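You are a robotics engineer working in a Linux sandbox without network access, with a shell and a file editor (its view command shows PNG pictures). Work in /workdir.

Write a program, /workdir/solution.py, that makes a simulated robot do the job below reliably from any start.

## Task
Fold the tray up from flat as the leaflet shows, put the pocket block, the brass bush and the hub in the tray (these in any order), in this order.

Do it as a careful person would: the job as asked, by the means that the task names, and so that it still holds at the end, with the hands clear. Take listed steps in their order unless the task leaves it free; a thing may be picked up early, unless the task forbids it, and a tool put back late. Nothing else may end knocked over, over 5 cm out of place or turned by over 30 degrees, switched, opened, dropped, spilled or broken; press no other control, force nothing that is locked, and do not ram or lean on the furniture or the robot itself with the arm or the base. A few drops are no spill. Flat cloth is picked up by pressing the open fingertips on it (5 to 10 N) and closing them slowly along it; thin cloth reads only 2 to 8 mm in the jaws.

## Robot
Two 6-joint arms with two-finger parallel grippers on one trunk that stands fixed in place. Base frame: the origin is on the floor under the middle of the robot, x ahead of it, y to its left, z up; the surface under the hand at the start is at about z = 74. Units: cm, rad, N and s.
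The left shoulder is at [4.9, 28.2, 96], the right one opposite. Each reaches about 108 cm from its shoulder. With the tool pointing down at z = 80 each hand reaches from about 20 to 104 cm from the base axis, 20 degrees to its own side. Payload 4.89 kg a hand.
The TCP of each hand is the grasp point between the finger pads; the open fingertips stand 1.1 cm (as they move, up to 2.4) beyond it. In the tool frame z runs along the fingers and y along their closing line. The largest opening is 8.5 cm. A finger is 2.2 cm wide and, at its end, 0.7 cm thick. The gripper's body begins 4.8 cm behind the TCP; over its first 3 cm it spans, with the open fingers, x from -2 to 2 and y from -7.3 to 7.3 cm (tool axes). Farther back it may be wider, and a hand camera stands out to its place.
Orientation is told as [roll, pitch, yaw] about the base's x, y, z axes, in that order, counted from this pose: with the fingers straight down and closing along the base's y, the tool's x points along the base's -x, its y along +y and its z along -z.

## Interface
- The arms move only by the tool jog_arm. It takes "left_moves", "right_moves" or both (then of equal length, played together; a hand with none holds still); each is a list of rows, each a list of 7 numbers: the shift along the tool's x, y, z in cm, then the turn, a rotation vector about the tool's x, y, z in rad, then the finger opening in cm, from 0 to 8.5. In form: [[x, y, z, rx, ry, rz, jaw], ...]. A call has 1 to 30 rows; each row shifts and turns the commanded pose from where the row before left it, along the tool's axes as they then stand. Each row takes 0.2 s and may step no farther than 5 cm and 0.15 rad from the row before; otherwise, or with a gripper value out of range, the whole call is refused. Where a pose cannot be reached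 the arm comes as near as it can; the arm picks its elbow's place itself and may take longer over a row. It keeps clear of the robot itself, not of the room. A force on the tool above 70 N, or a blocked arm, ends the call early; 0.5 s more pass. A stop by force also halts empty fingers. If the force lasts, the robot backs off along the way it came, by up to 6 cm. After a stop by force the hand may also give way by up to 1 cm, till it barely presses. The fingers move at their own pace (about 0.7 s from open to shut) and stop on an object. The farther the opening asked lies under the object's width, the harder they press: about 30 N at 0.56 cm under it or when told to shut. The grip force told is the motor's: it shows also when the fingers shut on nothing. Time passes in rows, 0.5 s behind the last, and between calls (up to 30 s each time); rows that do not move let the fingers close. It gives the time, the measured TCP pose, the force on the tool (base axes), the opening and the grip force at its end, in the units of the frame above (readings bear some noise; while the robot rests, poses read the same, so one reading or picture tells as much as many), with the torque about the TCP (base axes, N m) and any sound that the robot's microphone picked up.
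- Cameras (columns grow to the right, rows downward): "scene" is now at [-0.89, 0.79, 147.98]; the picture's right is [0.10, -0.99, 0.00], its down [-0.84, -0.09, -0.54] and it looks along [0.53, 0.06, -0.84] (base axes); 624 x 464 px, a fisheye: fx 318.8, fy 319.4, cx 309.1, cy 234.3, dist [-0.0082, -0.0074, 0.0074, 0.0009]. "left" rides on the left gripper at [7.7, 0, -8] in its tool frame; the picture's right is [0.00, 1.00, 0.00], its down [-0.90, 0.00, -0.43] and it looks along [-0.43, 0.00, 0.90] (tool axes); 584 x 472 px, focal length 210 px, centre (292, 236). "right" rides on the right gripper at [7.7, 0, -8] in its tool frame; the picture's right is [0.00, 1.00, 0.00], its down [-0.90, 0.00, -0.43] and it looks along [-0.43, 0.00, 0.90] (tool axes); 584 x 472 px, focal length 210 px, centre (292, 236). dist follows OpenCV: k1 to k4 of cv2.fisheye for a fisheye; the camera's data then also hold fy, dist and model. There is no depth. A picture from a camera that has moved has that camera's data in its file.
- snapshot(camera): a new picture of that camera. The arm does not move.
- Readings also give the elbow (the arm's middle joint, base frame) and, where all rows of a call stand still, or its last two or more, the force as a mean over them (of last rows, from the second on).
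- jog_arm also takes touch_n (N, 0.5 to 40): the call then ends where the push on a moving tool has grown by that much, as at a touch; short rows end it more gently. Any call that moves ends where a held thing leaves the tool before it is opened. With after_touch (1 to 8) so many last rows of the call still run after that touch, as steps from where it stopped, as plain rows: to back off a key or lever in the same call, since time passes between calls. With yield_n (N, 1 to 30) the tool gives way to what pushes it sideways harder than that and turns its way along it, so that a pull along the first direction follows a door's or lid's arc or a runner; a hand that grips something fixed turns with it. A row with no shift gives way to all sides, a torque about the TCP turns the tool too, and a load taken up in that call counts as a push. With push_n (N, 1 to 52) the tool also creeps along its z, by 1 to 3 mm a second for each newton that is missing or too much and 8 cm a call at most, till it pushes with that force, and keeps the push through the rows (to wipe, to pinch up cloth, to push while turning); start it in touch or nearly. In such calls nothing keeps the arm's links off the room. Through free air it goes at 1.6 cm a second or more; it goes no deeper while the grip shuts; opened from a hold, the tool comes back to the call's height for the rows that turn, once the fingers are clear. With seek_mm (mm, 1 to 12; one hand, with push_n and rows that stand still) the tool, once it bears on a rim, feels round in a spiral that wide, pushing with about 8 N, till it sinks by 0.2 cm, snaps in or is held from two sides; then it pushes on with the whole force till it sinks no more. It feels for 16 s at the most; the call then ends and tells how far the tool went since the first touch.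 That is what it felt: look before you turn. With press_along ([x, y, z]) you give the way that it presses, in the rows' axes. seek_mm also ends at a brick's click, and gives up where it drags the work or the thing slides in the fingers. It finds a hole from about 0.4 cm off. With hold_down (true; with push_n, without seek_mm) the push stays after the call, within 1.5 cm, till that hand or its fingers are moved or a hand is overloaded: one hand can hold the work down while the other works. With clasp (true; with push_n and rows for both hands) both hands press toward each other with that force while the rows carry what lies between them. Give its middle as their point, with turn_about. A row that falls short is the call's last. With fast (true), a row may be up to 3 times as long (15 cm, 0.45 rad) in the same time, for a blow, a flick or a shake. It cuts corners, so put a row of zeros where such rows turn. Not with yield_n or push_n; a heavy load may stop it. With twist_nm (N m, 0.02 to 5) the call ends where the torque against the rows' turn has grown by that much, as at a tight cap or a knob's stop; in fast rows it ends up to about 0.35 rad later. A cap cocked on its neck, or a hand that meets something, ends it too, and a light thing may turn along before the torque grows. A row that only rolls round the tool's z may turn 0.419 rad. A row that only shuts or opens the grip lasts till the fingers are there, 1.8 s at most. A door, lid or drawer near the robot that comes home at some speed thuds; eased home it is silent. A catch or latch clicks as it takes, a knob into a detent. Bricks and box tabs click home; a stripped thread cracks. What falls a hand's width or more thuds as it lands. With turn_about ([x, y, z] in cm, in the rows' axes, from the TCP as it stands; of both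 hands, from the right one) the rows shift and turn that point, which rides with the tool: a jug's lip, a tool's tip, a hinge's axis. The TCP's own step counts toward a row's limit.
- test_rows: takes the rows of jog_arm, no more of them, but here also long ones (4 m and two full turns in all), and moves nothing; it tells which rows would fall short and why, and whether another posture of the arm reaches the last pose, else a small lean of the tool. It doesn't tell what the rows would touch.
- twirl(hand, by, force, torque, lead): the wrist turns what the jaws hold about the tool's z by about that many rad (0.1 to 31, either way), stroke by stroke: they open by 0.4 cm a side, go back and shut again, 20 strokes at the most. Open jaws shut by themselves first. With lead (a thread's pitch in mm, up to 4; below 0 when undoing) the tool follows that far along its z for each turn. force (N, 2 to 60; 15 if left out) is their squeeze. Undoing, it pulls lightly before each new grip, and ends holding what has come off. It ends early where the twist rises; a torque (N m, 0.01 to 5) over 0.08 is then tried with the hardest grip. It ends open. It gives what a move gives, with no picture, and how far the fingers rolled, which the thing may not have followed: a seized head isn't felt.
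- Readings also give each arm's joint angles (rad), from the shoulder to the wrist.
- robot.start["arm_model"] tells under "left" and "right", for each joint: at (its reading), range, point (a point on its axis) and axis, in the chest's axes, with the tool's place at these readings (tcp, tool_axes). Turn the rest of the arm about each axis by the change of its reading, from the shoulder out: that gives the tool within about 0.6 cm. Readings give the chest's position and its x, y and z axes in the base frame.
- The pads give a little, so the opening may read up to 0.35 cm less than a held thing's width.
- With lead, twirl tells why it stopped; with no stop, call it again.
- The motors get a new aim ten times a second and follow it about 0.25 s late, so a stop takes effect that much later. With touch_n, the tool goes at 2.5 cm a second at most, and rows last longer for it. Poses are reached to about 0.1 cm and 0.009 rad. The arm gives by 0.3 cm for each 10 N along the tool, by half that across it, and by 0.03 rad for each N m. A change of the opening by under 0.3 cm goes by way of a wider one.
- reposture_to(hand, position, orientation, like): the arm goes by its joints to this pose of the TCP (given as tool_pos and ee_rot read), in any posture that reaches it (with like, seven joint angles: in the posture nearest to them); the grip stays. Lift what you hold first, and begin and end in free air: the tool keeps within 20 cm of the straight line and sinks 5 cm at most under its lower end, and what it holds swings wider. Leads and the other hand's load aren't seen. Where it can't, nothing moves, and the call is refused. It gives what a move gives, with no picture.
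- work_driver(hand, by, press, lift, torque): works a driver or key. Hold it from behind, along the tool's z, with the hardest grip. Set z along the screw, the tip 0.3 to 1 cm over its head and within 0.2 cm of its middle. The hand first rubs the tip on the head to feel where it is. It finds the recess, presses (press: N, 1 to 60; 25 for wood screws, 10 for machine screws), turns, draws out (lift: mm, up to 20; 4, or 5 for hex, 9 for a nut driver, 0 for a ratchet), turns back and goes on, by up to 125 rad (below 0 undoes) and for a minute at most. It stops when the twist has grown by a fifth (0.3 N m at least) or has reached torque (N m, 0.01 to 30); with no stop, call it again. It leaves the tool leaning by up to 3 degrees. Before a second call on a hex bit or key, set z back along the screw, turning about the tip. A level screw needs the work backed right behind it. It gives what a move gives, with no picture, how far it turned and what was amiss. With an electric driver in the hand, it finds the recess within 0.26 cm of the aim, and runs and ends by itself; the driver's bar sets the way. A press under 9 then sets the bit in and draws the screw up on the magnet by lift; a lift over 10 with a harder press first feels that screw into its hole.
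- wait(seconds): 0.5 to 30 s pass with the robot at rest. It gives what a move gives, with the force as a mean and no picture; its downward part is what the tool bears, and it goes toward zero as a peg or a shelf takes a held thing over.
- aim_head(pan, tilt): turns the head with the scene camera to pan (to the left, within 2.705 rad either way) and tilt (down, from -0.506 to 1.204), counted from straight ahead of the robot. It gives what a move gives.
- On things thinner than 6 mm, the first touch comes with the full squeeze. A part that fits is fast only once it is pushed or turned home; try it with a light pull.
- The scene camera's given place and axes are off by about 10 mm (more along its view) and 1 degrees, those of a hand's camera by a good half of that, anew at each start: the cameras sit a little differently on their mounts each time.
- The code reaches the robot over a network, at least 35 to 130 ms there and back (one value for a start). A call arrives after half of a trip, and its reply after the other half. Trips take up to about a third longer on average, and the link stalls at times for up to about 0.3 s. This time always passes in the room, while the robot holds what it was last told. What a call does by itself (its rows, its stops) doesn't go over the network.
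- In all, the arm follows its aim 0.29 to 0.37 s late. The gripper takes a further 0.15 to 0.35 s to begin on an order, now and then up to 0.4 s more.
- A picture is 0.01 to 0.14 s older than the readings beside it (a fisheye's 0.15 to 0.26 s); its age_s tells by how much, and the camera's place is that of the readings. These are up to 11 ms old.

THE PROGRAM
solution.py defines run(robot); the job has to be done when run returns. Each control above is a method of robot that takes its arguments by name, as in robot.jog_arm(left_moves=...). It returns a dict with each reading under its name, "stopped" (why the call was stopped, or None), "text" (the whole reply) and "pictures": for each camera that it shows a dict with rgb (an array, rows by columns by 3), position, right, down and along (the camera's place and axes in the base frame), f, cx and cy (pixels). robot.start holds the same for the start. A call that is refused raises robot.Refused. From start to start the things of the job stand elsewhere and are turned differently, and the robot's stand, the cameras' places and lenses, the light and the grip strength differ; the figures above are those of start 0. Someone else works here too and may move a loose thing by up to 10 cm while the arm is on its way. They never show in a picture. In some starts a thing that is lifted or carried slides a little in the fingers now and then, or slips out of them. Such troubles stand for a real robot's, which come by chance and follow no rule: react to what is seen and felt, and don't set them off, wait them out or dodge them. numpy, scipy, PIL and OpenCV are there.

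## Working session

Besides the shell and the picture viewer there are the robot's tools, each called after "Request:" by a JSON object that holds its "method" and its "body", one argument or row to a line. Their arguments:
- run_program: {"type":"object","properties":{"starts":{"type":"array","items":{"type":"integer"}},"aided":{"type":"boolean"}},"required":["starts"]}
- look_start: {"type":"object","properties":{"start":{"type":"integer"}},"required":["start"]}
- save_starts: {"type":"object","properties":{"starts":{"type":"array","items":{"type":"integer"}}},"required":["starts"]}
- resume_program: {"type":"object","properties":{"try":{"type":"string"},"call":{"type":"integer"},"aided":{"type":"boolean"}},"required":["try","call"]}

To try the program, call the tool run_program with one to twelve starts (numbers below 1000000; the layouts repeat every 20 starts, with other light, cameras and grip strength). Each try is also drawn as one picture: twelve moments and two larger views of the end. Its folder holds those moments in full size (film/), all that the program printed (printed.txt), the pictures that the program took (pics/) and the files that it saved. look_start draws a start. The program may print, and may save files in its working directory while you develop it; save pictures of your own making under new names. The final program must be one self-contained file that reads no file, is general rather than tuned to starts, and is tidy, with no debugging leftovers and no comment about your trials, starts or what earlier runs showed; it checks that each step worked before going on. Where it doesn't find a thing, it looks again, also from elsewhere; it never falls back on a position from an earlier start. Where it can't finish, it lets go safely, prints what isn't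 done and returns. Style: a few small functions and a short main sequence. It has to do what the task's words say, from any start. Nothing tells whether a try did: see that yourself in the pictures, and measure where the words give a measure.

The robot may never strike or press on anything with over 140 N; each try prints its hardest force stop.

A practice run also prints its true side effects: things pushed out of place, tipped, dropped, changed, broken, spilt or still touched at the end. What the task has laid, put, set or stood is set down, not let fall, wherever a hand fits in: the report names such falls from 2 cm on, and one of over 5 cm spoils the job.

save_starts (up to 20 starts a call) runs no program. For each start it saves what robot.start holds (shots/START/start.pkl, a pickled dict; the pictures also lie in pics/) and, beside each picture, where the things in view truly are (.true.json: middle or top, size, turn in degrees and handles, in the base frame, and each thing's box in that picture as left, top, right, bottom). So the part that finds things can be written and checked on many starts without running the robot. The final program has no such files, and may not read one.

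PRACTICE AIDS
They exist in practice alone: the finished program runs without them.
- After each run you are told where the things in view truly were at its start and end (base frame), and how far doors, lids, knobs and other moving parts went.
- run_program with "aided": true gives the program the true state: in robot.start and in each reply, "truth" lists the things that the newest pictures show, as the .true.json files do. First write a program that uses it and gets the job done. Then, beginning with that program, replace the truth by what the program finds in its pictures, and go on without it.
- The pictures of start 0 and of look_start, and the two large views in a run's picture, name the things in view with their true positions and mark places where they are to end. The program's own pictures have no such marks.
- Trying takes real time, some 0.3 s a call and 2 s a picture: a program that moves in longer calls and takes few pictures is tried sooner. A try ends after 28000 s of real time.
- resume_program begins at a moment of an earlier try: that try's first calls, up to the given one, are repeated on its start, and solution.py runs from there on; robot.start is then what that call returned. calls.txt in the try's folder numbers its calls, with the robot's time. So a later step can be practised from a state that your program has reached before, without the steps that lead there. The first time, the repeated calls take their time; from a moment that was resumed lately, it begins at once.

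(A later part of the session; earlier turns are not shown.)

```bash
cd /workdir; cat runs/025*/printed.txt | cut -c1-170 | head -52
```

```text
seat l t 305.5 cmd [-0.  10.3  5.2] tip [ 0.06 10.34  5.5 ] F [-1.6 -0.2  4.2] w 0.0 
[]
## seat 62.3 6.5 0 F=83.9 B=83.9 lfe=89.5 lbe=89.5 rfe=73.8 rbe=76.4 lo=89.5 lt=79.9 li=99.2
seat l t 306.9 cmd [-0.  10.3  4.9] tip [ 0.07 10.34  5.47] F [-0.2  0.6 10.8] w 0.0 
['heard: click, click']
## seat 62.3 6.5 0 F=83.9 B=83.9 lfe=89.5 lbe=89.5 rfe=73.8 rbe=76.4 lo=89.5 lt=80.5 li=98.6
seat l t 308.3 cmd [-0.  10.3  4.6] tip [ 0.08 10.36  5.44] F [-4.  -1.8 17. ] w 0.0 
[]
## seat 62.3 6.5 0 F=84.0 B=83.9 lfe=89.5 lbe=89.5 rfe=73.8 rbe=76.4 lo=89.4 lt=81.9 li=97.2
seat l t 309.7 cmd [-0.  10.3  4.3] tip [ 0.09 10.33  5.39] F [-6.2 -0.8 21.6] w 0.0 
[]
## seat 62.3 6.5 0 F=84.2 B=84.2 lfe=89.5 lbe=89.5 rfe=73.8 rbe=76.4 lo=89.4 lt=85.9 li=93.2
seat l t 311.1 cmd [-0.  10.3  4. ] tip [ 0.11 10.32  5.36] F [-8.9 -1.  28.8] w 0.0 
[]
## seat 62.3 6.5 0 F=84.5 B=84.5 lfe=89.5 lbe=89.5 rfe=73.8 rbe=76.4 lo=89.5 lt=89.4 li=91.1
## seated 62.4 6.5 0 F=84.5 B=84.5 lfe=89.5 lbe=89.5 rfe=73.8 rbe=76.4 lo=89.4 lt=88.4 li=90.8
MARK 314.5
hold l t 323.8 cmd [-0.2   5.74  0.93] tip [0.25 6.04 2.2 ] F [ 0.7  2.6 30. ] w 0.0 
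  edge r t 329.6 cmd [ -0.   -22.04  -0.12] tip [ -0.01 -22.46   0.02] F [-1.5 -9.7  6.9] w 0.0 
prise 7.0 9.7 4.34 [-0.6 -3.1  1.3] 2.8
## prised 62.5 6.6 0 F=85.5 B=85.5 lfe=90.1 lbe=90.1 rfe=73.8 lo=90.1 lt=94.8 li=85.5 rt=12.3 ri=46.3
## dropped 62.5 6.6 0 F=85.5 B=85.5 lfe=90.1 lbe=90.1 rfe=73.8 lo=90.2 lt=94.8 li=85.5 ri=19.7
  edge r t 338.5 cmd [  0.   -21.88  -0.12] tip [  0.02 -22.16   0.  ] F [-1.9 -6.9  6. ] w 0.0 
prise 2.5 6.9 4.18 [ 1.  -1.9  0.9] 1.8
## prised 62.5 6.6 0 F=85.5 B=85.5 lfe=89.7 lbe=89.7 rfe=73.8 lo=90.1 lt=94.8 li=85.5 ro=10.4 rt=10.2 ri=39.2
## dropped 62.4 6.6 0 F=85.5 B=85.5 lfe=89.7 lbe=89.7 rfe=73.8 lo=90.1 lt=94.8 li=85.5 ri=19.7
  edge r t 347.4 cmd [  0.   -21.91  -0.12] tip [ -0.01 -22.17   0.02] F [ 0.1 -7.8  4.6] w 0.0 
prise 3.2 7.8 4.21 [ 0.1 -2.   0.4] 1.4
## prised 62.4 6.6 0 F=85.5 B=85.5 lfe=89.7 lbe=89.7 rfe=73.8 lo=90.1 lt=94.7 li=85.5 ro=9.8 rt=10.0 ri=39.0
## dropped 62.4 6.6 0 F=85.5 B=85.5 lfe=89.7 lbe=89.7 rfe=73.8 lo=90.2 lt=94.7 li=85.5 ri=19.8
  edge r t 356.4 cmd [  0.   -21.89  -0.12] tip [ -0.04 -22.14   0.  ] F [-1.4 -5.3  6. ] w 0.0 
prise 2.6 5.3 4.19 [-1.4 -2.9 -0.3] 1.3
## prised 62.4 6.6 0 F=85.5 B=85.5 lfe=89.7 lbe=89.7 rfe=73.8 lo=90.1 lt=94.7 li=85.5 ro=9.2 rt=10.1 ri=39.8
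## dropped 62.4 6.6 0 F=85.5 B=85.5 lfe=89.7 lbe=89.7 rfe=73.8 lo=90.1 lt=94.7 li=85.5 ri=19.7
stood r t 367.2 cmd [ 0.   -8.34  8.56] tip [-0.   -8.46  8.46] F [0.4 0.2 0.2] w 0.0 
## stood 62.5 6.6 0 F=85.4 B=85.5 lfe=89.7 lbe=89.7 rfe=74.5 rbe=76.4 lo=90.2 lt=94.5 li=85.5 ro=5.1 rt=2.5
## rest 62.5 6.6 0 F=85.4 B=85.5 lfe=89.7 lbe=89.7 rfe=74.5 lo=90.2 lt=94.5 li=85.5 ro=5.1 rt=2.5 ri=26.8
## near 62.5 6.6 0 B=85.5 lfe=89.8 lbe=89.8 rfe=74.5 rbe=76.4 lo=90.2 lt=94.5 li=85.5 ro=5.1 rt=2.5 ri=26.8
(65, 5, 93, 15, 0) r t 372.9 cmd [ -0.   -13.31   6.59] tip [  0.   -13.41   6.43] F [-0.7  0.1  0.2] w 0.0 
## roll 62.5 6.6 0 B=85.4 lfe=89.7 lbe=89.7 rfe=74.5 rbe=76.4 lo=90.2 lt=94.5 li=85.5 ro=5.1 rt=2.5 ri=26.8
(90, 8, 124, 0, 0.1) r t 375.6 cmd [  0.   -10.13   6.92] tip [  0.13 -10.19   6.75] F [-0.9  0.1  0. ] w 0.0 
## roll 62.5 6.6 0 F=85.4 B=85.4 lfe=89.7 lbe=89.7 rfe=74.5 rbe=76.4 lo=90.2 lt=94.5 li=85.5 ro=5.1 rt=2.5
(90, 25, 150, 0, 0.35) r t 377.5 cmd [-0.   -9.44  6.27] tip [ 0.01 -9.54  6.12] F [ 0.8  0.2 -0.5] w 0.0 
## roll 62.4 6.6 0 F=85.4 B=85.4 lfe=89.7 lbe=89.7 rfe=74.5 rbe=76.4 lo=90.2 lt=94.5 li=85.5 ro=5.1 rt=2.5
(90, 50, 180, 0, 0.4) r t 379.3 cmd [ 0.   -9.15  5.42] tip [ 0.02 -9.24  5.25] F [-0.3  0.2  0.9] w 0.0 
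## roll 62.4 6.6 0 F=85.4 B=85.4 lfe=89.7 lbe=89.7 rfe=74.5 rbe=76.4 lo=90.2 lt=94.5 li=85.5 ro=5.1 rt=2.5
t70 r t 380.9 cmd [ 0.   -9.04  5.12] tip [ 0.07 -9.14  4.96] F [0.6 0.6 0.2] w 0.0 
## press 62.4 6.6 0 F=85.4 B=85.4 lfe=89.7 lbe=89.7 rfe=74.5 rbe=76.4 lo=90.2 lt=94.5 li=85.5 ro=5.1 rt=2.5
t90 r t 382.6 cmd [ 0.  -9.   4.7] tip [ 0.13 -9.12  4.55] F [-0.5  0.   0.5] w 0.0 
## press 62.4 6.6 0 F=85.4 B=85.4 lfe=89.7 lbe=89.7 rfe=74.5 rbe=76.4 lo=90.2 lt=94.5 li=85.5 ro=5.1 rt=2.5
t100 r t 384.4 cmd [-0.   -9.    4.38] tip [ 0.08 -9.11  4.2 ] F [-0.1  0.2 -0.6] w 0.0 
## press 62.4 6.6 0 F=85.4 B=85.4 lfe=89.7 lbe=89.7 rfe=74.5 rbe=76.4 lo=90.2 lt=94.6 li=85.5 ro=5.1 rt=2.5
```

```bash
cd /workdir && cat > dev/truths.py <<'EOF'
import json,glob,numpy as np
def load(s):
    T={}
    for f in glob.glob(f'/workdir/shots/{s}/pics/*.true.json'):
        for t in json.load(open(f))['things']: T[t['name']]=t
    return T
if __name__=='__main__':
  for s in range(20):
    T=load(s); t=T.get('tray')
    if not t: print(s,'no tray',list(T)); continue
    psi=(t['yaw']+180)%180-90; c=np.array(t['centre'][:2]); a=np.radians(psi); R=np.array([[np.cos(a),-np.sin(a)],[np.sin(a),np.cos(a)]])
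    o=f'{s:2d} c={c} psi={psi:4.0f} '
    for n in ('pocket block','brass bush','hub','tray leaflet'):
        if n in T: q=R.T@(np.array(T[n]['centre'][:2])-c); o+=f"| {n.split()[-1][:4]} {q[0]:5.1f},{q[1]:5.1f} "+(f"y{(T[n]['yaw']-psi)%180:3.0f} " if n in('pocket block','tray leaflet') else '')
        else: o+='| -- '
    print(o)
  print(load(0).get('tray leaflet'), {tuple(load(s)[n]['size']) for s in range(20) for n in ('pocket block','brass bush','hub') if n in load(s)})
EOF
python dev/truths.py
```

```text
 0 c=[62.6  6.7] psi= -17 | bloc  -6.8, 26.7 y107 | bush  17.8,-11.9 | hub   8.4,-26.7 | -- 
 1 c=[54.4 12.5] psi= -25 | bloc  -3.5, 32.0 y 71 | bush  11.4,-42.8 | hub  29.3,-19.3 | -- 
 2 c=[58.9  5.1] psi= -25 | bloc -14.3, 33.0 y 61 | bush  22.9,-30.5 | hub  19.9,-21.9 | -- 
 3 c=[61.4 -7.9] psi= -23 | bloc  -1.3, 32.6 y 65 | bush   4.6,-24.7 | hub   8.0,-32.1 | -- 
 4 c=[58.2 -3.7] psi=   2 | bloc   1.0, 33.4 y 86 | bush -17.2,-24.9 | hub  -5.4,-28.5 | -- 
 5 c=[66.  -9.9] psi= -33 | bloc   1.1, 30.3 y134 | bush  13.7,-28.7 | hub  16.9,-18.0 | -- 
 6 c=[50.4  0. ] psi=   3 | bloc   1.9, 51.3 y133 | bush   9.8,-29.7 | hub  29.3,-23.4 | -- 
 7 c=[42.3  0.5] psi= -22 | bloc  -3.6, 29.1 y 25 | bush  21.1,-39.4 | hub  29.3,-26.6 | leaf  26.2,  4.5 y102 
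 8 c=[52.4 10.8] psi=  42 | bloc  19.0, 20.8 y  3 | bush -20.0,-35.7 | hub -17.8,-24.6 | leaf  25.1,-18.7 y 52 
 9 c=[59.4 -4.3] psi= -26 | bloc -22.9, 18.9 y117 | bush  17.7,-34.9 | hub   7.3,-28.9 | -- 
10 c=[69.3  9.2] psi=  31 | bloc  19.8, 15.1 y  4 | bush -30.0,-40.2 | hub -25.6,-14.5 | -- 
11 c=[48.  -2.9] psi=  15 | bloc  25.0, 26.7 y 13 | bush  15.7,-21.6 | hub   9.7,-28.4 | leaf  32.5,-18.4 y 77 
12 c=[51.5  8.2] psi= -38 | bloc -20.3, 24.6 y139 | bush  39.9,-18.2 | hub  30.0,-29.3 | leaf  20.2, 22.1 y123 
13 c=[ 63.9 -27.5] psi= -26 | bloc -18.3, 47.1 y120 | bush  17.1,-23.7 | hub  19.2, -3.0 | -- 
14 c=[57.1  0.2] psi= -46 | bloc -21.8, 25.6 y 53 | bush  24.9,-21.9 | hub  19.0,-13.2 | leaf  20.2, 28.2 y145 
15 c=[50.4 -5.1] psi= -17 | bloc -15.7, 37.1 y163 | bush   8.5,-32.7 | hub  -7.0,-23.8 | leaf  31.1,  9.4 y113 
16 c=[62.9 -1.8] psi=  -2 | bloc  -1.2, 35.6 y 68 | bush   5.6,-23.5 | hub  -8.6,-31.0 | -- 
17 c=[64.4  2.4] psi=   6 | bloc  10.1, 26.4 y 49 | bush  -1.3,-29.6 | hub  19.5,-36.4 | -- 
18 c=[ 64.5 -14.9] psi= -12 | bloc  -7.8, 34.3 y 79 | bush -13.7,-15.6 | hub   0.3,-27.0 | -- 
19 c=[56.   0.9] psi= -26 | bloc  -6.3, 35.0 y 38 | bush  -0.3,-25.8 | hub  31.5,-28.8 | -- 
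None {(5.4, 5.4, 2.6), (8.0, 4.8, 2.2), (3.8, 3.8, 3.2)}
```

```bash
cd /workdir; ls; ls dev runs | head -80; cat dev/lib1.py
```

```text
dev
mine
pics
runs
shots
solution.py
start0
truth_tab.py
dev:
fold1.py
fold2.py
fold3.py
lib0.py
lib1.py
mont.py
truths.py

runs:
002_start0
003_start0
004_start0
005_start0
006_start0
007_start0
008_start0
009_start0
010_start0
011_start0
012_start0
013_start0
014_start0
015_start0
016_start0
017_start0
018_start0
019_start0
020_start0
021_start0
022_start0
023_start0
024_start0
025_start0
import numpy as np, cv2
np.set_printoptions(suppress=True)
from scipy.spatial.transform import Rotation as Rot
DOWN = np.diag([-1.0, 1.0, -1.0])
HANDS=('left','right')
def rpy(r,p,y): return Rot.from_euler('xyz',[r,p,y]).as_matrix()@DOWN
def rot(axis,deg): return Rot.from_euler(axis,deg,degrees=True).as_matrix()
def reach(j): return np.interp(j,[0,2.07,4,5.46,7.06,8.5],[2.38,2.40,2.25,2.01,1.61,1.08])
class Rig:
    def __init__(s, robot):
        s.r=robot; s.last=robot.start; s.cmd={}; s.jaw={}
        for h in HANDS:
            s.cmd[h]=s.pose(h); s.jaw[h]=min(8.5,max(0,s.last[h+'_width']))
    def pose(s,h):
        return np.array(s.last[h+'_tool_pos'],float), rpy(*s.last[h+'_ee_rot'])
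    def force(s,h): return np.array(s.last[h+'_ft_force'],float)
    def go(s, step=4.0, turn=0.14, n=1, **kw):
        """each hand: a goal (p,R,jaw) or a list of them"""
        goals={h:kw.pop(h) for h in HANDS if h in kw}
        goals={h:(w if isinstance(w,list) else [w]) for h,w in goals.items()}
        rows={h:[] for h in goals}; track={h:[s.cmd[h]] for h in goals}
        for k in range(max(len(w) for w in goals.values())):
            m=n
            now={h:w[min(k,len(w)-1)] for h,w in goals.items()}
            for h,(p,R,j) in now.items():
                p0,R0=track[h][-1]
                m=max(m,int(np.ceil(np.linalg.norm(np.array(p)-p0)/step)),int(np.ceil(Rot.from_matrix(R0.T@R).magnitude()/turn)))
            for h,(p,R,j) in now.items():
                p0,R0=track[h][-1]; rv=Rot.from_matrix(R0.T@R).as_rotvec()/m; d=(np.array(p)-p0)/m
                for i in range(m):
                    pc,Rc=track[h][-1]
                    rows[h].append([float(x) for x in (*(Rc.T@d),*rv,j)])
                    track[h].append((pc+d,Rc@Rot.from_rotvec(rv).as_matrix()))
        N=len(next(iter(rows.values())))
        for i in range(0,N,30):
            s.last=s.r.jog_arm(**{h+'_moves':rows[h][i:i+30] for h in rows},**kw)
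            e=min(N,i+30)
            for h in rows: s.cmd[h]=track[h][e]; s.jaw[h]=rows[h][e-1][6]
            if s.last['stopped']:
                if 'as much as was asked' not in s.last['stopped']: print('STOP',s.last['stopped'])
                for h in rows:
                    p,R=s.pose(h); best=None
                    for a,b in zip(track[h][i:e],track[h][i+1:e+1]):
                        d=b[0]-a[0]; t=np.clip((p-a[0])@d/max(d@d,1e-9),0,1); q=a[0]+t*d
                        err=np.linalg.norm(p-q)+5*Rot.from_matrix(R.T@a[1]).magnitude()
                        if best is None or err<best[0]: best=(err,q,a[1]@Rot.from_rotvec(t*Rot.from_matrix(a[1].T@b[1]).as_rotvec()).as_matrix())
                    s.cmd[h]=best[1:]
                break
        if 'short' in s.last['text']: print('SHORT',[l for l in s.last['text'].split('\n') if 'short' in l])
        return s.last
class Frame:
    def __init__(s,c,yaw): s.o=np.array([c[0],c[1],74.0]); s.R=rot('z',yaw); s.yaw=yaw
    def w(s,p): return s.o+s.R@np.array(p,float)
    def l(s,p): return s.R.T@(np.array(p,float)-s.o)
    def tip(s,p,R=np.eye(3),jaw=0,off=(0,0)):
        """pose that puts the fingertip point (off: tool x,y) at p; R turns the downward tool in tray axes"""
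        Rw=s.R@R@DOWN
        return (s.w(p)-Rw@np.array([off[0],off[1],reach(jaw)]),Rw,jaw)
def truth_frame(r):
    T={t['name']:t for t in r['truth']} if isinstance(r['truth'],list) else {t['name']:t for t in r['truth']['things']}
    t=T['tray']; return Frame(t['centre'],(t['yaw']+90+90)%180-90)
SHORT={'front wall':'F','back wall':'B','left front ear':'lfe','left back ear':'lbe','right front ear':'rfe','right back ear':'rbe','left outer wall':'lo','left wall top':'lt','left inner wall':'li','right outer wall':'ro','right wall top':'rt','right inner wall':'ri'}
def state(g,tag,cams=('scene',)):
    T={}
    for c in cams:
        r=g.r.snapshot(camera=c)
        tr=r.get('truth',[])
        T.update({t['name']:t for t in (tr if isinstance(tr,list) else tr['things'])})
    t=T.get('tray',{})
    print('##',tag,*t.get('centre',[])[:2],t.get('tilt'),' '.join(f"{v}={T['tray '+k]['now']}" for k,v in SHORT.items() if 'tray '+k in T and abs(T['tray '+k]['now'])>0.9))
    return T
def show(g,f,h,tag,off=(0,0)):
    r=g.last; p,R=g.pose(h); pc,Rc=g.cmd[h]; o=np.array([off[0],off[1],reach(r[h+'_width'])])
    print(tag,h[0],'t',r['time'],'cmd',np.round(f.l(pc+Rc@o),2),'tip',np.round(f.l(p+R@o),2),'F',np.round(f.R.T@g.force(h),1),'w',r[h+'_width'],'stop' if r['stopped'] else '')
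```

```bash
cd /workdir; cat dev/fold1.py; echo ------; cat dev/fold3.py; echo -----; tail -60 solution.py
```

```text
OTHER={'left':'right','right':'left'}; SIDE={'left':1,'right':-1}
def sind(a): return np.sin(np.radians(a))
def cosd(a): return np.cos(np.radians(a))
def still(g,h,n=3):
    g.go(**{h:(*g.cmd[h],g.jaw[h])},n=n); return g.force(h)
def nudge(g,h,d):
    p,R=g.cmd[h]; q=(p+d,R,g.jaw[h]); g.go(**{h:[q,q,q,q]}); return g.force(h)
def hold(g,f,h,xy,brace=(0,0),load=30,lean=28):
    s=SIDE[h]; RH=rot('x',-lean*s); oh=(0,0.5*s)
    g.go(**{h:[f.tip([*xy,8],RH,0,oh),f.tip([*xy,1.5],RH,0,oh)]})
    g.go(**{h:f.tip([*xy,-0.5],RH,0,oh)},n=5)
    want=f.R@[-brace[0],-brace[1],load]; F=g.force(h)
    for i in range(2):
        F=nudge(g,h,(F-want)/[40,40,24])
    show(g,f,h,'hold',oh)
def unhold(g,f,h):
    p,R=g.cmd[h]; g.go(**{h:[(p+[0,0,2.5],R,0),(p+[0,0,11],R,0)]},n=2)
def prise(g,f,h,at,out,R,N,top=50):
    """at(u,z): pose with the finger's face u outside the hinge"""
    for attempt in range(4):
        g.go(**{h:[at(R+0.9,4.5),at(R+0.9,0.8)]}); g.go(**{h:at(R+0.8,-0.12)},n=3)
        u=R-N/35
        g.go(**{h:[at(R+0.1,-0.12),at(u,-0.12)]},n=3); n=g.force(h)@f.R@out; 
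        u+=np.clip((n-N)/28,-0.4,0.4)
        g.go(**{h:at(u,-0.12)},n=2); n2=g.force(h)@f.R@out; show(g,f,h,'  edge')
        g.go(**{h:[at(u*cosd(a),(u+0.15)*sind(a)) for a in np.linspace(0,top,6)[1:]]}); F=g.force(h)@f.R
        rad=F@out*cosd(top)+F[2]*sind(top)
        print('prise',round(n,1),round(n2,1),round(u,2),np.round(F,1),round(rad,1))
        state(g,'prised',(h,))
        g.go(**{h:[at(R*cosd(a)+0.5,R*sind(a)) for a in (top-8,top-20)]+[at(R+0.5,1.5)]})
        state(g,'dropped',(h,))
        if rad>5: return
def raise_path(at,R,top=85):
    return [at(R*cosd(a)+0.15*sind(a)-0.25,R*sind(a)-1.1) for a in range(20,top+1,5)]
def wall(g,f,d,h,top=134,dwell=0):
    k=OTHER[h]; s=SIDE[h]; o=(1.1*d,0)
    g.go(**{h:f.tip([12.0*d,s*4,9],off=o), k:f.tip([-3*d,-s*4,9],rot('x',28*s),0)})
    hold(g,f,k,(-3*d,-s),(6*d,0))
    def at(u,z,y=0): return f.tip([d*(6.17+u),y,z],off=o)
    prise(g,f,h,at,np.array([d,0,0]),5.05,15)
    g.go(**{h:at(5.5,0.6)})
    g.go(**{h:raise_path(at,5.05)}); show(g,f,h,'85',o); state(g,'85',(h,))
    def arc(a): return at(3.9*cosd(a),3.9*sind(a),s*np.interp(a,[90,115],[0,6]))
    g.go(**{h:[arc(a) for a in np.linspace(90,top,12)]}); show(g,f,h,'top',o)
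    while dwell>0: g.r.wait(seconds=min(30,dwell)); dwell-=30
    state(g,'top',(h,))
    g.go(**{h:[at(3.9*cosd(a),3.9*sind(a),6*s) for a in range(top,59,-10)]+[at(2.5,9,6*s)]})
    state(g,'rest',(h,))
    unhold(g,f,k)
def ear(g,f,d,h,top=150):
    s=SIDE[h]
    def arc(e,r=4.0,z=1.5):
        u=np.array([-d*sind(e),s*cosd(e)]); n=np.array([-d*cosd(e),-s*sind(e)])
        c=np.array([d*6.6,s*10.5])+r*u-n*(0.15+abs(n[0])*1.1+abs(n[1])*0.65)
        return f.tip([*c,z])
    g.go(**{h:[f.tip([d*10.0,s*14.3,8]),f.tip([d*10.0,s*14.3,1.5])]})
    g.go(**{h:[arc(e) for e in np.linspace(-10,top,24)]},step=0.9)
    g.go(**{h:[arc(e) for e in np.linspace(top,55,10)]+[arc(55,z=8)]})
def all_walls(g,f,dw=(10,60)):
    wall(g,f,-1,'left',dwell=dw[0])
    g.go(left=f.tip([-3,14,10]),right=f.tip([3,-14,10]))
    wall(g,f,1,'right',dwell=dw[1])
    for h in HANDS:
        s=SIDE[h]; k=OTHER[h]
        g.go(**{h:f.tip([0,s*14,9]),k:f.tip([0,-s*4,9],rot('x',28*s))})
        hold(g,f,k,(0,-s*3),load=20)
        for d in (-1,1): ear(g,f,d,h)
        state(g,'ears',(h,))
        unhold(g,f,k)
def chain(b,t,phi,r):
    return np.array([5.1*cosd(b)+0.65*cosd(b+t)+r*cosd(phi),0.15+5.1*sind(b)+0.65*sind(b+t)+r*sind(phi)])
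def flap(g,f,h):
    s=SIDE[h]; k=OTHER[h]; o=(-1.1,0); C=(h,k); RY=rot('z',-90*s)
    def at(u,z): return f.tip([0,s*(16.6+u),z],RY,off=o)
    g.go(**{h:at(5.5,9),k:f.tip([0,-s*6,9],rot('x',28*s))})
    hold(g,f,k,(0,-s*6),(0,4*s))
    print('CALL MARK',g.last['time'])
    prise(g,f,h,at,np.array([0,s,0]),4.8,11,58)
    def face(b,t,phi):
        n=np.array([sind(phi),-cosd(phi)])
        p=chain(b,t,phi,4.8)+0.15*n-[0.15,1.2] if phi<90 else chain(b,t,phi,3.6)+0.05*n
        return at(p[0]-5.75,p[1])
    def path(*keys): return [face(*(np.array(a)+(np.array(b)-a)*i/5)) for a,b in zip(keys,keys[1:]) for i in range(1,6)]
    g.go(**{h:at(5.2,0.7)})
    K=[(0,0,24),(8,5,52),(45,5,90),(90,10,135),(91,45,165)]
    for a,b in zip(K,K[1:]):
        g.go(**{h:path(a,b)},n=2); show(g,f,h,str(b),o); state(g,str(b),C)
    print('CALL MARK 2',g.last['time'])
def tuck(g,f,h):
    s=SIDE[h]; k=OTHER[h]; C=(h,k)
    def inner(p,j,yaw=0): return f.tip([0,s*(10.85+p[0]),p[1]],rot('z',yaw),j,(0,-s*j/2))
    def pt(t,phi): return chain(91,t,phi,3.4)+0.1*np.array([sind(phi),-cosd(phi)])
    p=pt(45,165)+[0.4,0.1]
    g.go(**{h:inner(p,0)},turn=0.12); show(g,f,h,'turned'); state(g,'turned',C)
    g.go(**{h:[inner(p,j) for j in (1,2,3,4,5,6.5)]},n=2); show(g,f,h,'open',(0,-s*3.25)); state(g,'open',C)
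    for t,phi in ((60,180),(80,200),(90,225)):
        g.go(**{h:inner(pt(t,phi),6.5)},n=4); show(g,f,h,f'dn{phi}',(0,-s*3.25)); state(g,'dn',C)
    g.go(**{h:[inner(pt(90,225),j) for j in (5.8,5.1,4.4,3.7)]},n=2); show(g,f,h,'closed',(0,-s*1.85)); state(g,'closed',C)
    for phi in (235,245,255,265,275):
        p=pt(90,phi); j=0.2-p[0]
        g.go(**{h:inner(p,j)},n=4); show(g,f,h,f'in{phi}',(0,-s*j/2)); state(g,f"in grip {g.last[h+'_gripper_force']}",C)
        print([l for l in g.last['text'].split('\n') if 'sound' in l or 'click' in l])
    p,R=g.cmd[h]
    g.go(**{h:(p,R,0)},n=4); show(g,f,h,'shut'); print(g.last['text'].split('\n')[-2:],g.last.keys()-g.r.start.keys()); state(g,'shut',C)
    g.go(**{h:(p,R,4)},n=4); state(g,'opened',C)
    g.go(**{h:(p+[0,0,8],R,4)},n=4); unhold(g,f,k); state(g,'up',C)
------
def sounds(g): 
    L=[l for l in g.last['text'].split('\n') if 'sound' in l or 'click' in l]
    if L: print(L)
def between(*keys,n=5): return [np.array(a,float)+(np.array(b,float)-a)*i/n for a,b in zip(keys,keys[1:]) for i in range(1,n+1)]
def normal(phi): return np.array([sind(phi),-cosd(phi)])
def stand(g,f,h):
    s=SIDE[h]; k=OTHER[h]; o=(-1.1,0); RY=rot('z',-90*s)
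    def at(u,z): return f.tip([0,s*(16.6+u),z],RY,off=o)
    g.go(**{h:at(5.5,9),k:f.tip([0,-s*6,9],rot('x',28*s))})
    hold(g,f,k,(0,-s*6),(0,4*s))
    prise(g,f,h,at,np.array([0,s,0]),4.8,11,58)
    def face(b,t,phi):
        p=chain(b,t,phi,4.8)+0.15*normal(phi)-[0.15,1.2] if phi<90 else chain(b,t,phi,3.6)+0.05*normal(phi)
        return at(p[0]-5.75,p[1])
    g.go(**{h:at(5.2,0.7)})
    K=[(0,0,24),(8,5,52),(45,5,90),(90,8,133)]
    g.go(**{h:[face(*q) for q in between(*K)]},n=2); show(g,f,h,'stood',o); state(g,'stood',(k,))
    g.go(**{h:[face(*q) for q in between(K[3],K[2])]+[at(0,8)]}); state(g,'rest',(k,))
def steady(g,f,k):
    s=SIDE[k]; RY=rot('z',-90*s)
    def at(j,z): return f.tip([0,s*11.0,z],RY,j)
    g.go(**{k:[at(8.5,10),at(8.5,6.2)]})
    g.go(**{k:[at(j,z) for j,z in ((8.5,5.2),(7.8,4.95),(7.1,4.7),(6.4,4.45),(5.8,4.35))]},n=3); show(g,f,k,'steady'); state(g,'steady',(k,))
    g.go(**{k:at(6.7,4.5)},n=4); show(g,f,k,'steady'); state(g,'steady',(k,'scene'))
def crease(g,f,h):
    s=SIDE[h]; k=OTHER[h]; o=(-1.1,0); C=(k,)
    def at(p,lean): return f.tip([0,s*(10.85+p[0]),p[1]],rot('x',-s*lean)@rot('z',-90*s),off=o)
    def face(b,t,phi,lean,push=0): return at(chain(b,t,phi,1.2)+(0.15-push)*normal(phi),lean)
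    g.go(**{h:[at([6.5,6.5],30),face(40,3,65,30)]}); state(g,'near',C)
    K=[(40,3,65,30,0),(65,5,93,15,0),(90,8,124,0,0.1),(90,25,150,0,0.35),(90,50,180,0,0.4)]
    for a,b in zip(K,K[1:]):
        g.go(**{h:[face(*q) for q in between(a,b)]},n=1); show(g,f,h,str(b),o); state(g,'roll',C)
    for t,dz,lean in ((70,0.5,0),(90,0.7,0),(100,0.7,-10)):
        p=chain(90,t,180-lean,1.2)+0.15*normal(180-lean)-[0,dz]
        g.go(**{h:at(p,lean)},n=4); show(g,f,h,f't{t}',o); state(g,'press',(h,k))
    g.r.wait(seconds=3)
    g.go(**{h:[face(89,90,200,0),face(80,65,175,0),face(60,50,145,0),at([3,9],0)]},n=2); state(g,'creased',(h,k))
    print('MARK',g.last['time'])
def tuck3(g,f,h):
    s=SIDE[h]; k=OTHER[h]; C=(k,)
    def inner(p,j): return f.tip([0,s*(10.85+p[0]),p[1]],np.eye(3),j,(0,-s*j/2))
    def pt(b,t,phi): return chain(b,t,phi,3.4)+0.15*normal(phi)
    g.go(**{h:inner([2,11],6.5)}); state(g,'over',(h,k))
    K=[(40,50,115),(55,55,140),(85,80,200)]
    g.go(**{h:[inner(pt(*q),6.5) for q in [K[0]]+between(*K)]}); show(g,f,h,'200',(0,-s*3.25)); state(g,'dn',C)
    p=pt(90,80,203)
    g.go(**{h:[inner(p,j) for j in (5.8,5.0,0.2-p[0])]},n=2); show(g,f,h,'closed',(0,-s*2)); state(g,'closed',C)
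    for u,z in ((-3.45,3.5),(-2.95,2.8),(-2.9,1.7),(-2.9,0.6),(-2.3,0.6),(-1.7,0.65),(-1.2,0.7),(-0.7,0.7)):
        j=0.15-u
        for i in range(3):
            if not g.go(**{h:inner((u,z),j)},n=3)['stopped']: break
        show(g,f,h,f'in{u}',(0,-s*j/2)); sounds(g); state(g,f"in grip {g.last[h+'_gripper_force']}",(k,))
    p,R=g.cmd[h]
    g.go(**{h:(p,R,0)},n=4); show(g,f,h,'shut'); sounds(g); state(g,'shut',(h,k))
    g.go(**{h:(p,R,1.3)},n=4); sounds(g); state(g,'eased',C)
    g.go(**{h:(p,R,4)},n=4); sounds(g); state(g,'opened',C)
    g.go(**{h:(p+[0,0,8],R,4)},n=4); state(g,'up',(h,k)); p,R=g.cmd[k]; g.go(**{k:(p+[0,0,8],R,g.jaw[k])},n=4); state(g,'up',(h,k))
def seat(g,f,h):
    s=SIDE[h]; k=OTHER[h]; RY=rot('z',-90*s)
    def at(z): return f.tip([0,s*10.3,z],RY)
    g.go(**{h:[at(9),at(6)]}); base=set(g.last['text'].split('\n'))
    for z in (5.2,4.9,4.6,4.3,4.0):
        g.go(**{h:at(z)},n=3); show(g,f,h,'seat'); print([l for l in g.last['text'].split('\n') if not l.startswith(('left','right','time','chest','head'))]); state(g,'seat',(h,))
    g.go(**{h:at(9)},n=3); state(g,'seated',(h,k))
-----
    prise(g,f,h,at,np.array([0,s,0]),4.8,11,58)
    def face(b,t,phi):
        p=chain(b,t,phi,4.8)+0.15*normal(phi)-[0.15,1.2] if phi<90 else chain(b,t,phi,3.6)+0.05*normal(phi)
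        return at(p[0]-5.75,p[1])
    g.go(**{h:at(5.2,0.7)})
    K=[(0,0,24),(8,5,52),(45,5,90),(90,8,133)]
    g.go(**{h:[face(*q) for q in between(*K)]},n=2); show(g,f,h,'stood',o); state(g,'stood',(k,))
    g.go(**{h:[face(*q) for q in between(K[3],K[2])]+[at(0,8)]}); state(g,'rest',(k,))
def steady(g,f,k):
    s=SIDE[k]; RY=rot('z',-90*s)
    def at(j,z): return f.tip([0,s*11.0,z],RY,j)
    g.go(**{k:[at(8.5,10),at(8.5,6.2)]})
    g.go(**{k:[at(j,z) for j,z in ((8.5,5.2),(7.8,4.95),(7.1,4.7),(6.4,4.45),(5.8,4.35))]},n=3); show(g,f,k,'steady'); state(g,'steady',(k,))
    g.go(**{k:at(6.7,4.5)},n=4); show(g,f,k,'steady'); state(g,'steady',(k,'scene'))
def crease(g,f,h):
    s=SIDE[h]; k=OTHER[h]; o=(-1.1,0); C=(k,)
    def at(p,lean): return f.tip([0,s*(10.85+p[0]),p[1]],rot('x',-s*lean)@rot('z',-90*s),off=o)
    def face(b,t,phi,lean,push=0): return at(chain(b,t,phi,1.2)+(0.15-push)*normal(phi),lean)
    g.go(**{h:[at([6.5,6.5],30),face(40,3,65,30)]}); state(g,'near',C)
    K=[(40,3,65,30,0),(65,5,93,15,0),(90,8,124,0,0.1),(90,25,150,0,0.35),(90,50,180,0,0.4)]
    for a,b in zip(K,K[1:]):
        g.go(**{h:[face(*q) for q in between(a,b)]},n=1); show(g,f,h,str(b),o); state(g,'roll',C)
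    for t,dz,lean in ((70,0.5,0),(90,0.7,0),(100,0.7,-10)):
        p=chain(90,t,180-lean,1.2)+0.15*normal(180-lean)-[0,dz]
        g.go(**{h:at(p,lean)},n=4); show(g,f,h,f't{t}',o); state(g,'press',(h,k))
    g.r.wait(seconds=3)
    g.go(**{h:[face(89,90,200,0),face(80,65,175,0),face(60,50,145,0),at([3,9],0)]},n=2); state(g,'creased',(h,k))
    print('MARK',g.last['time'])
def tuck3(g,f,h):
    s=SIDE[h]; k=OTHER[h]; C=(k,)
    def inner(p,j): return f.tip([0,s*(10.85+p[0]),p[1]],np.eye(3),j,(0,-s*j/2))
    def pt(b,t,phi): return chain(b,t,phi,3.4)+0.15*normal(phi)
    g.go(**{h:inner([2,11],6.5)}); state(g,'over',(h,k))
    K=[(40,50,115),(55,55,140),(85,80,200)]
    g.go(**{h:[inner(pt(*q),6.5) for q in [K[0]]+between(*K)]}); show(g,f,h,'200',(0,-s*3.25)); state(g,'dn',C)
    p=pt(90,80,203)
    g.go(**{h:[inner(p,j) for j in (5.8,5.0,0.2-p[0])]},n=2); show(g,f,h,'closed',(0,-s*2)); state(g,'closed',C)
    for u,z in ((-3.45,3.5),(-2.95,2.8),(-2.9,1.7),(-2.9,0.6),(-2.3,0.6),(-1.7,0.65),(-1.2,0.7),(-0.7,0.7)):
        j=0.15-u
        for i in range(3):
            if not g.go(**{h:inner((u,z),j)},n=3)['stopped']: break
        show(g,f,h,f'in{u}',(0,-s*j/2)); sounds(g); state(g,f"in grip {g.last[h+'_gripper_force']}",(k,))
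    p,R=g.cmd[h]
    g.go(**{h:(p,R,0)},n=4); show(g,f,h,'shut'); sounds(g); state(g,'shut',(h,k))
    g.go(**{h:(p,R,1.3)},n=4); sounds(g); state(g,'eased',C)
    g.go(**{h:(p,R,4)},n=4); sounds(g); state(g,'opened',C)
    g.go(**{h:(p+[0,0,8],R,4)},n=4); state(g,'up',(h,k)); p,R=g.cmd[k]; g.go(**{k:(p+[0,0,8],R,g.jaw[k])},n=4); state(g,'up',(h,k))
def seat(g,f,h):
    s=SIDE[h]; k=OTHER[h]; RY=rot('z',-90*s)
    def at(z): return f.tip([0,s*10.3,z],RY)
    g.go(**{h:[at(9),at(6)]}); base=set(g.last['text'].split('\n'))
    for z in (5.2,4.9,4.6,4.3,4.0):
        g.go(**{h:at(z)},n=3); show(g,f,h,'seat'); print([l for l in g.last['text'].split('\n') if not l.startswith(('left','right','time','chest','head'))]); state(g,'seat',(h,))
    g.go(**{h:at(9)},n=3); state(g,'seated',(h,k))
def run(robot):
    g=Rig(robot); f=Frame([62.4,6.4],-17.5)
    seat(g,f,'left')
    g.go(right=f.tip([0,-14,9],rot('z',90)))
    print('MARK',g.last['time'])
    stand(g,f,'right'); crease(g,f,'right'); tuck3(g,f,'right'); seat(g,f,'right')
```

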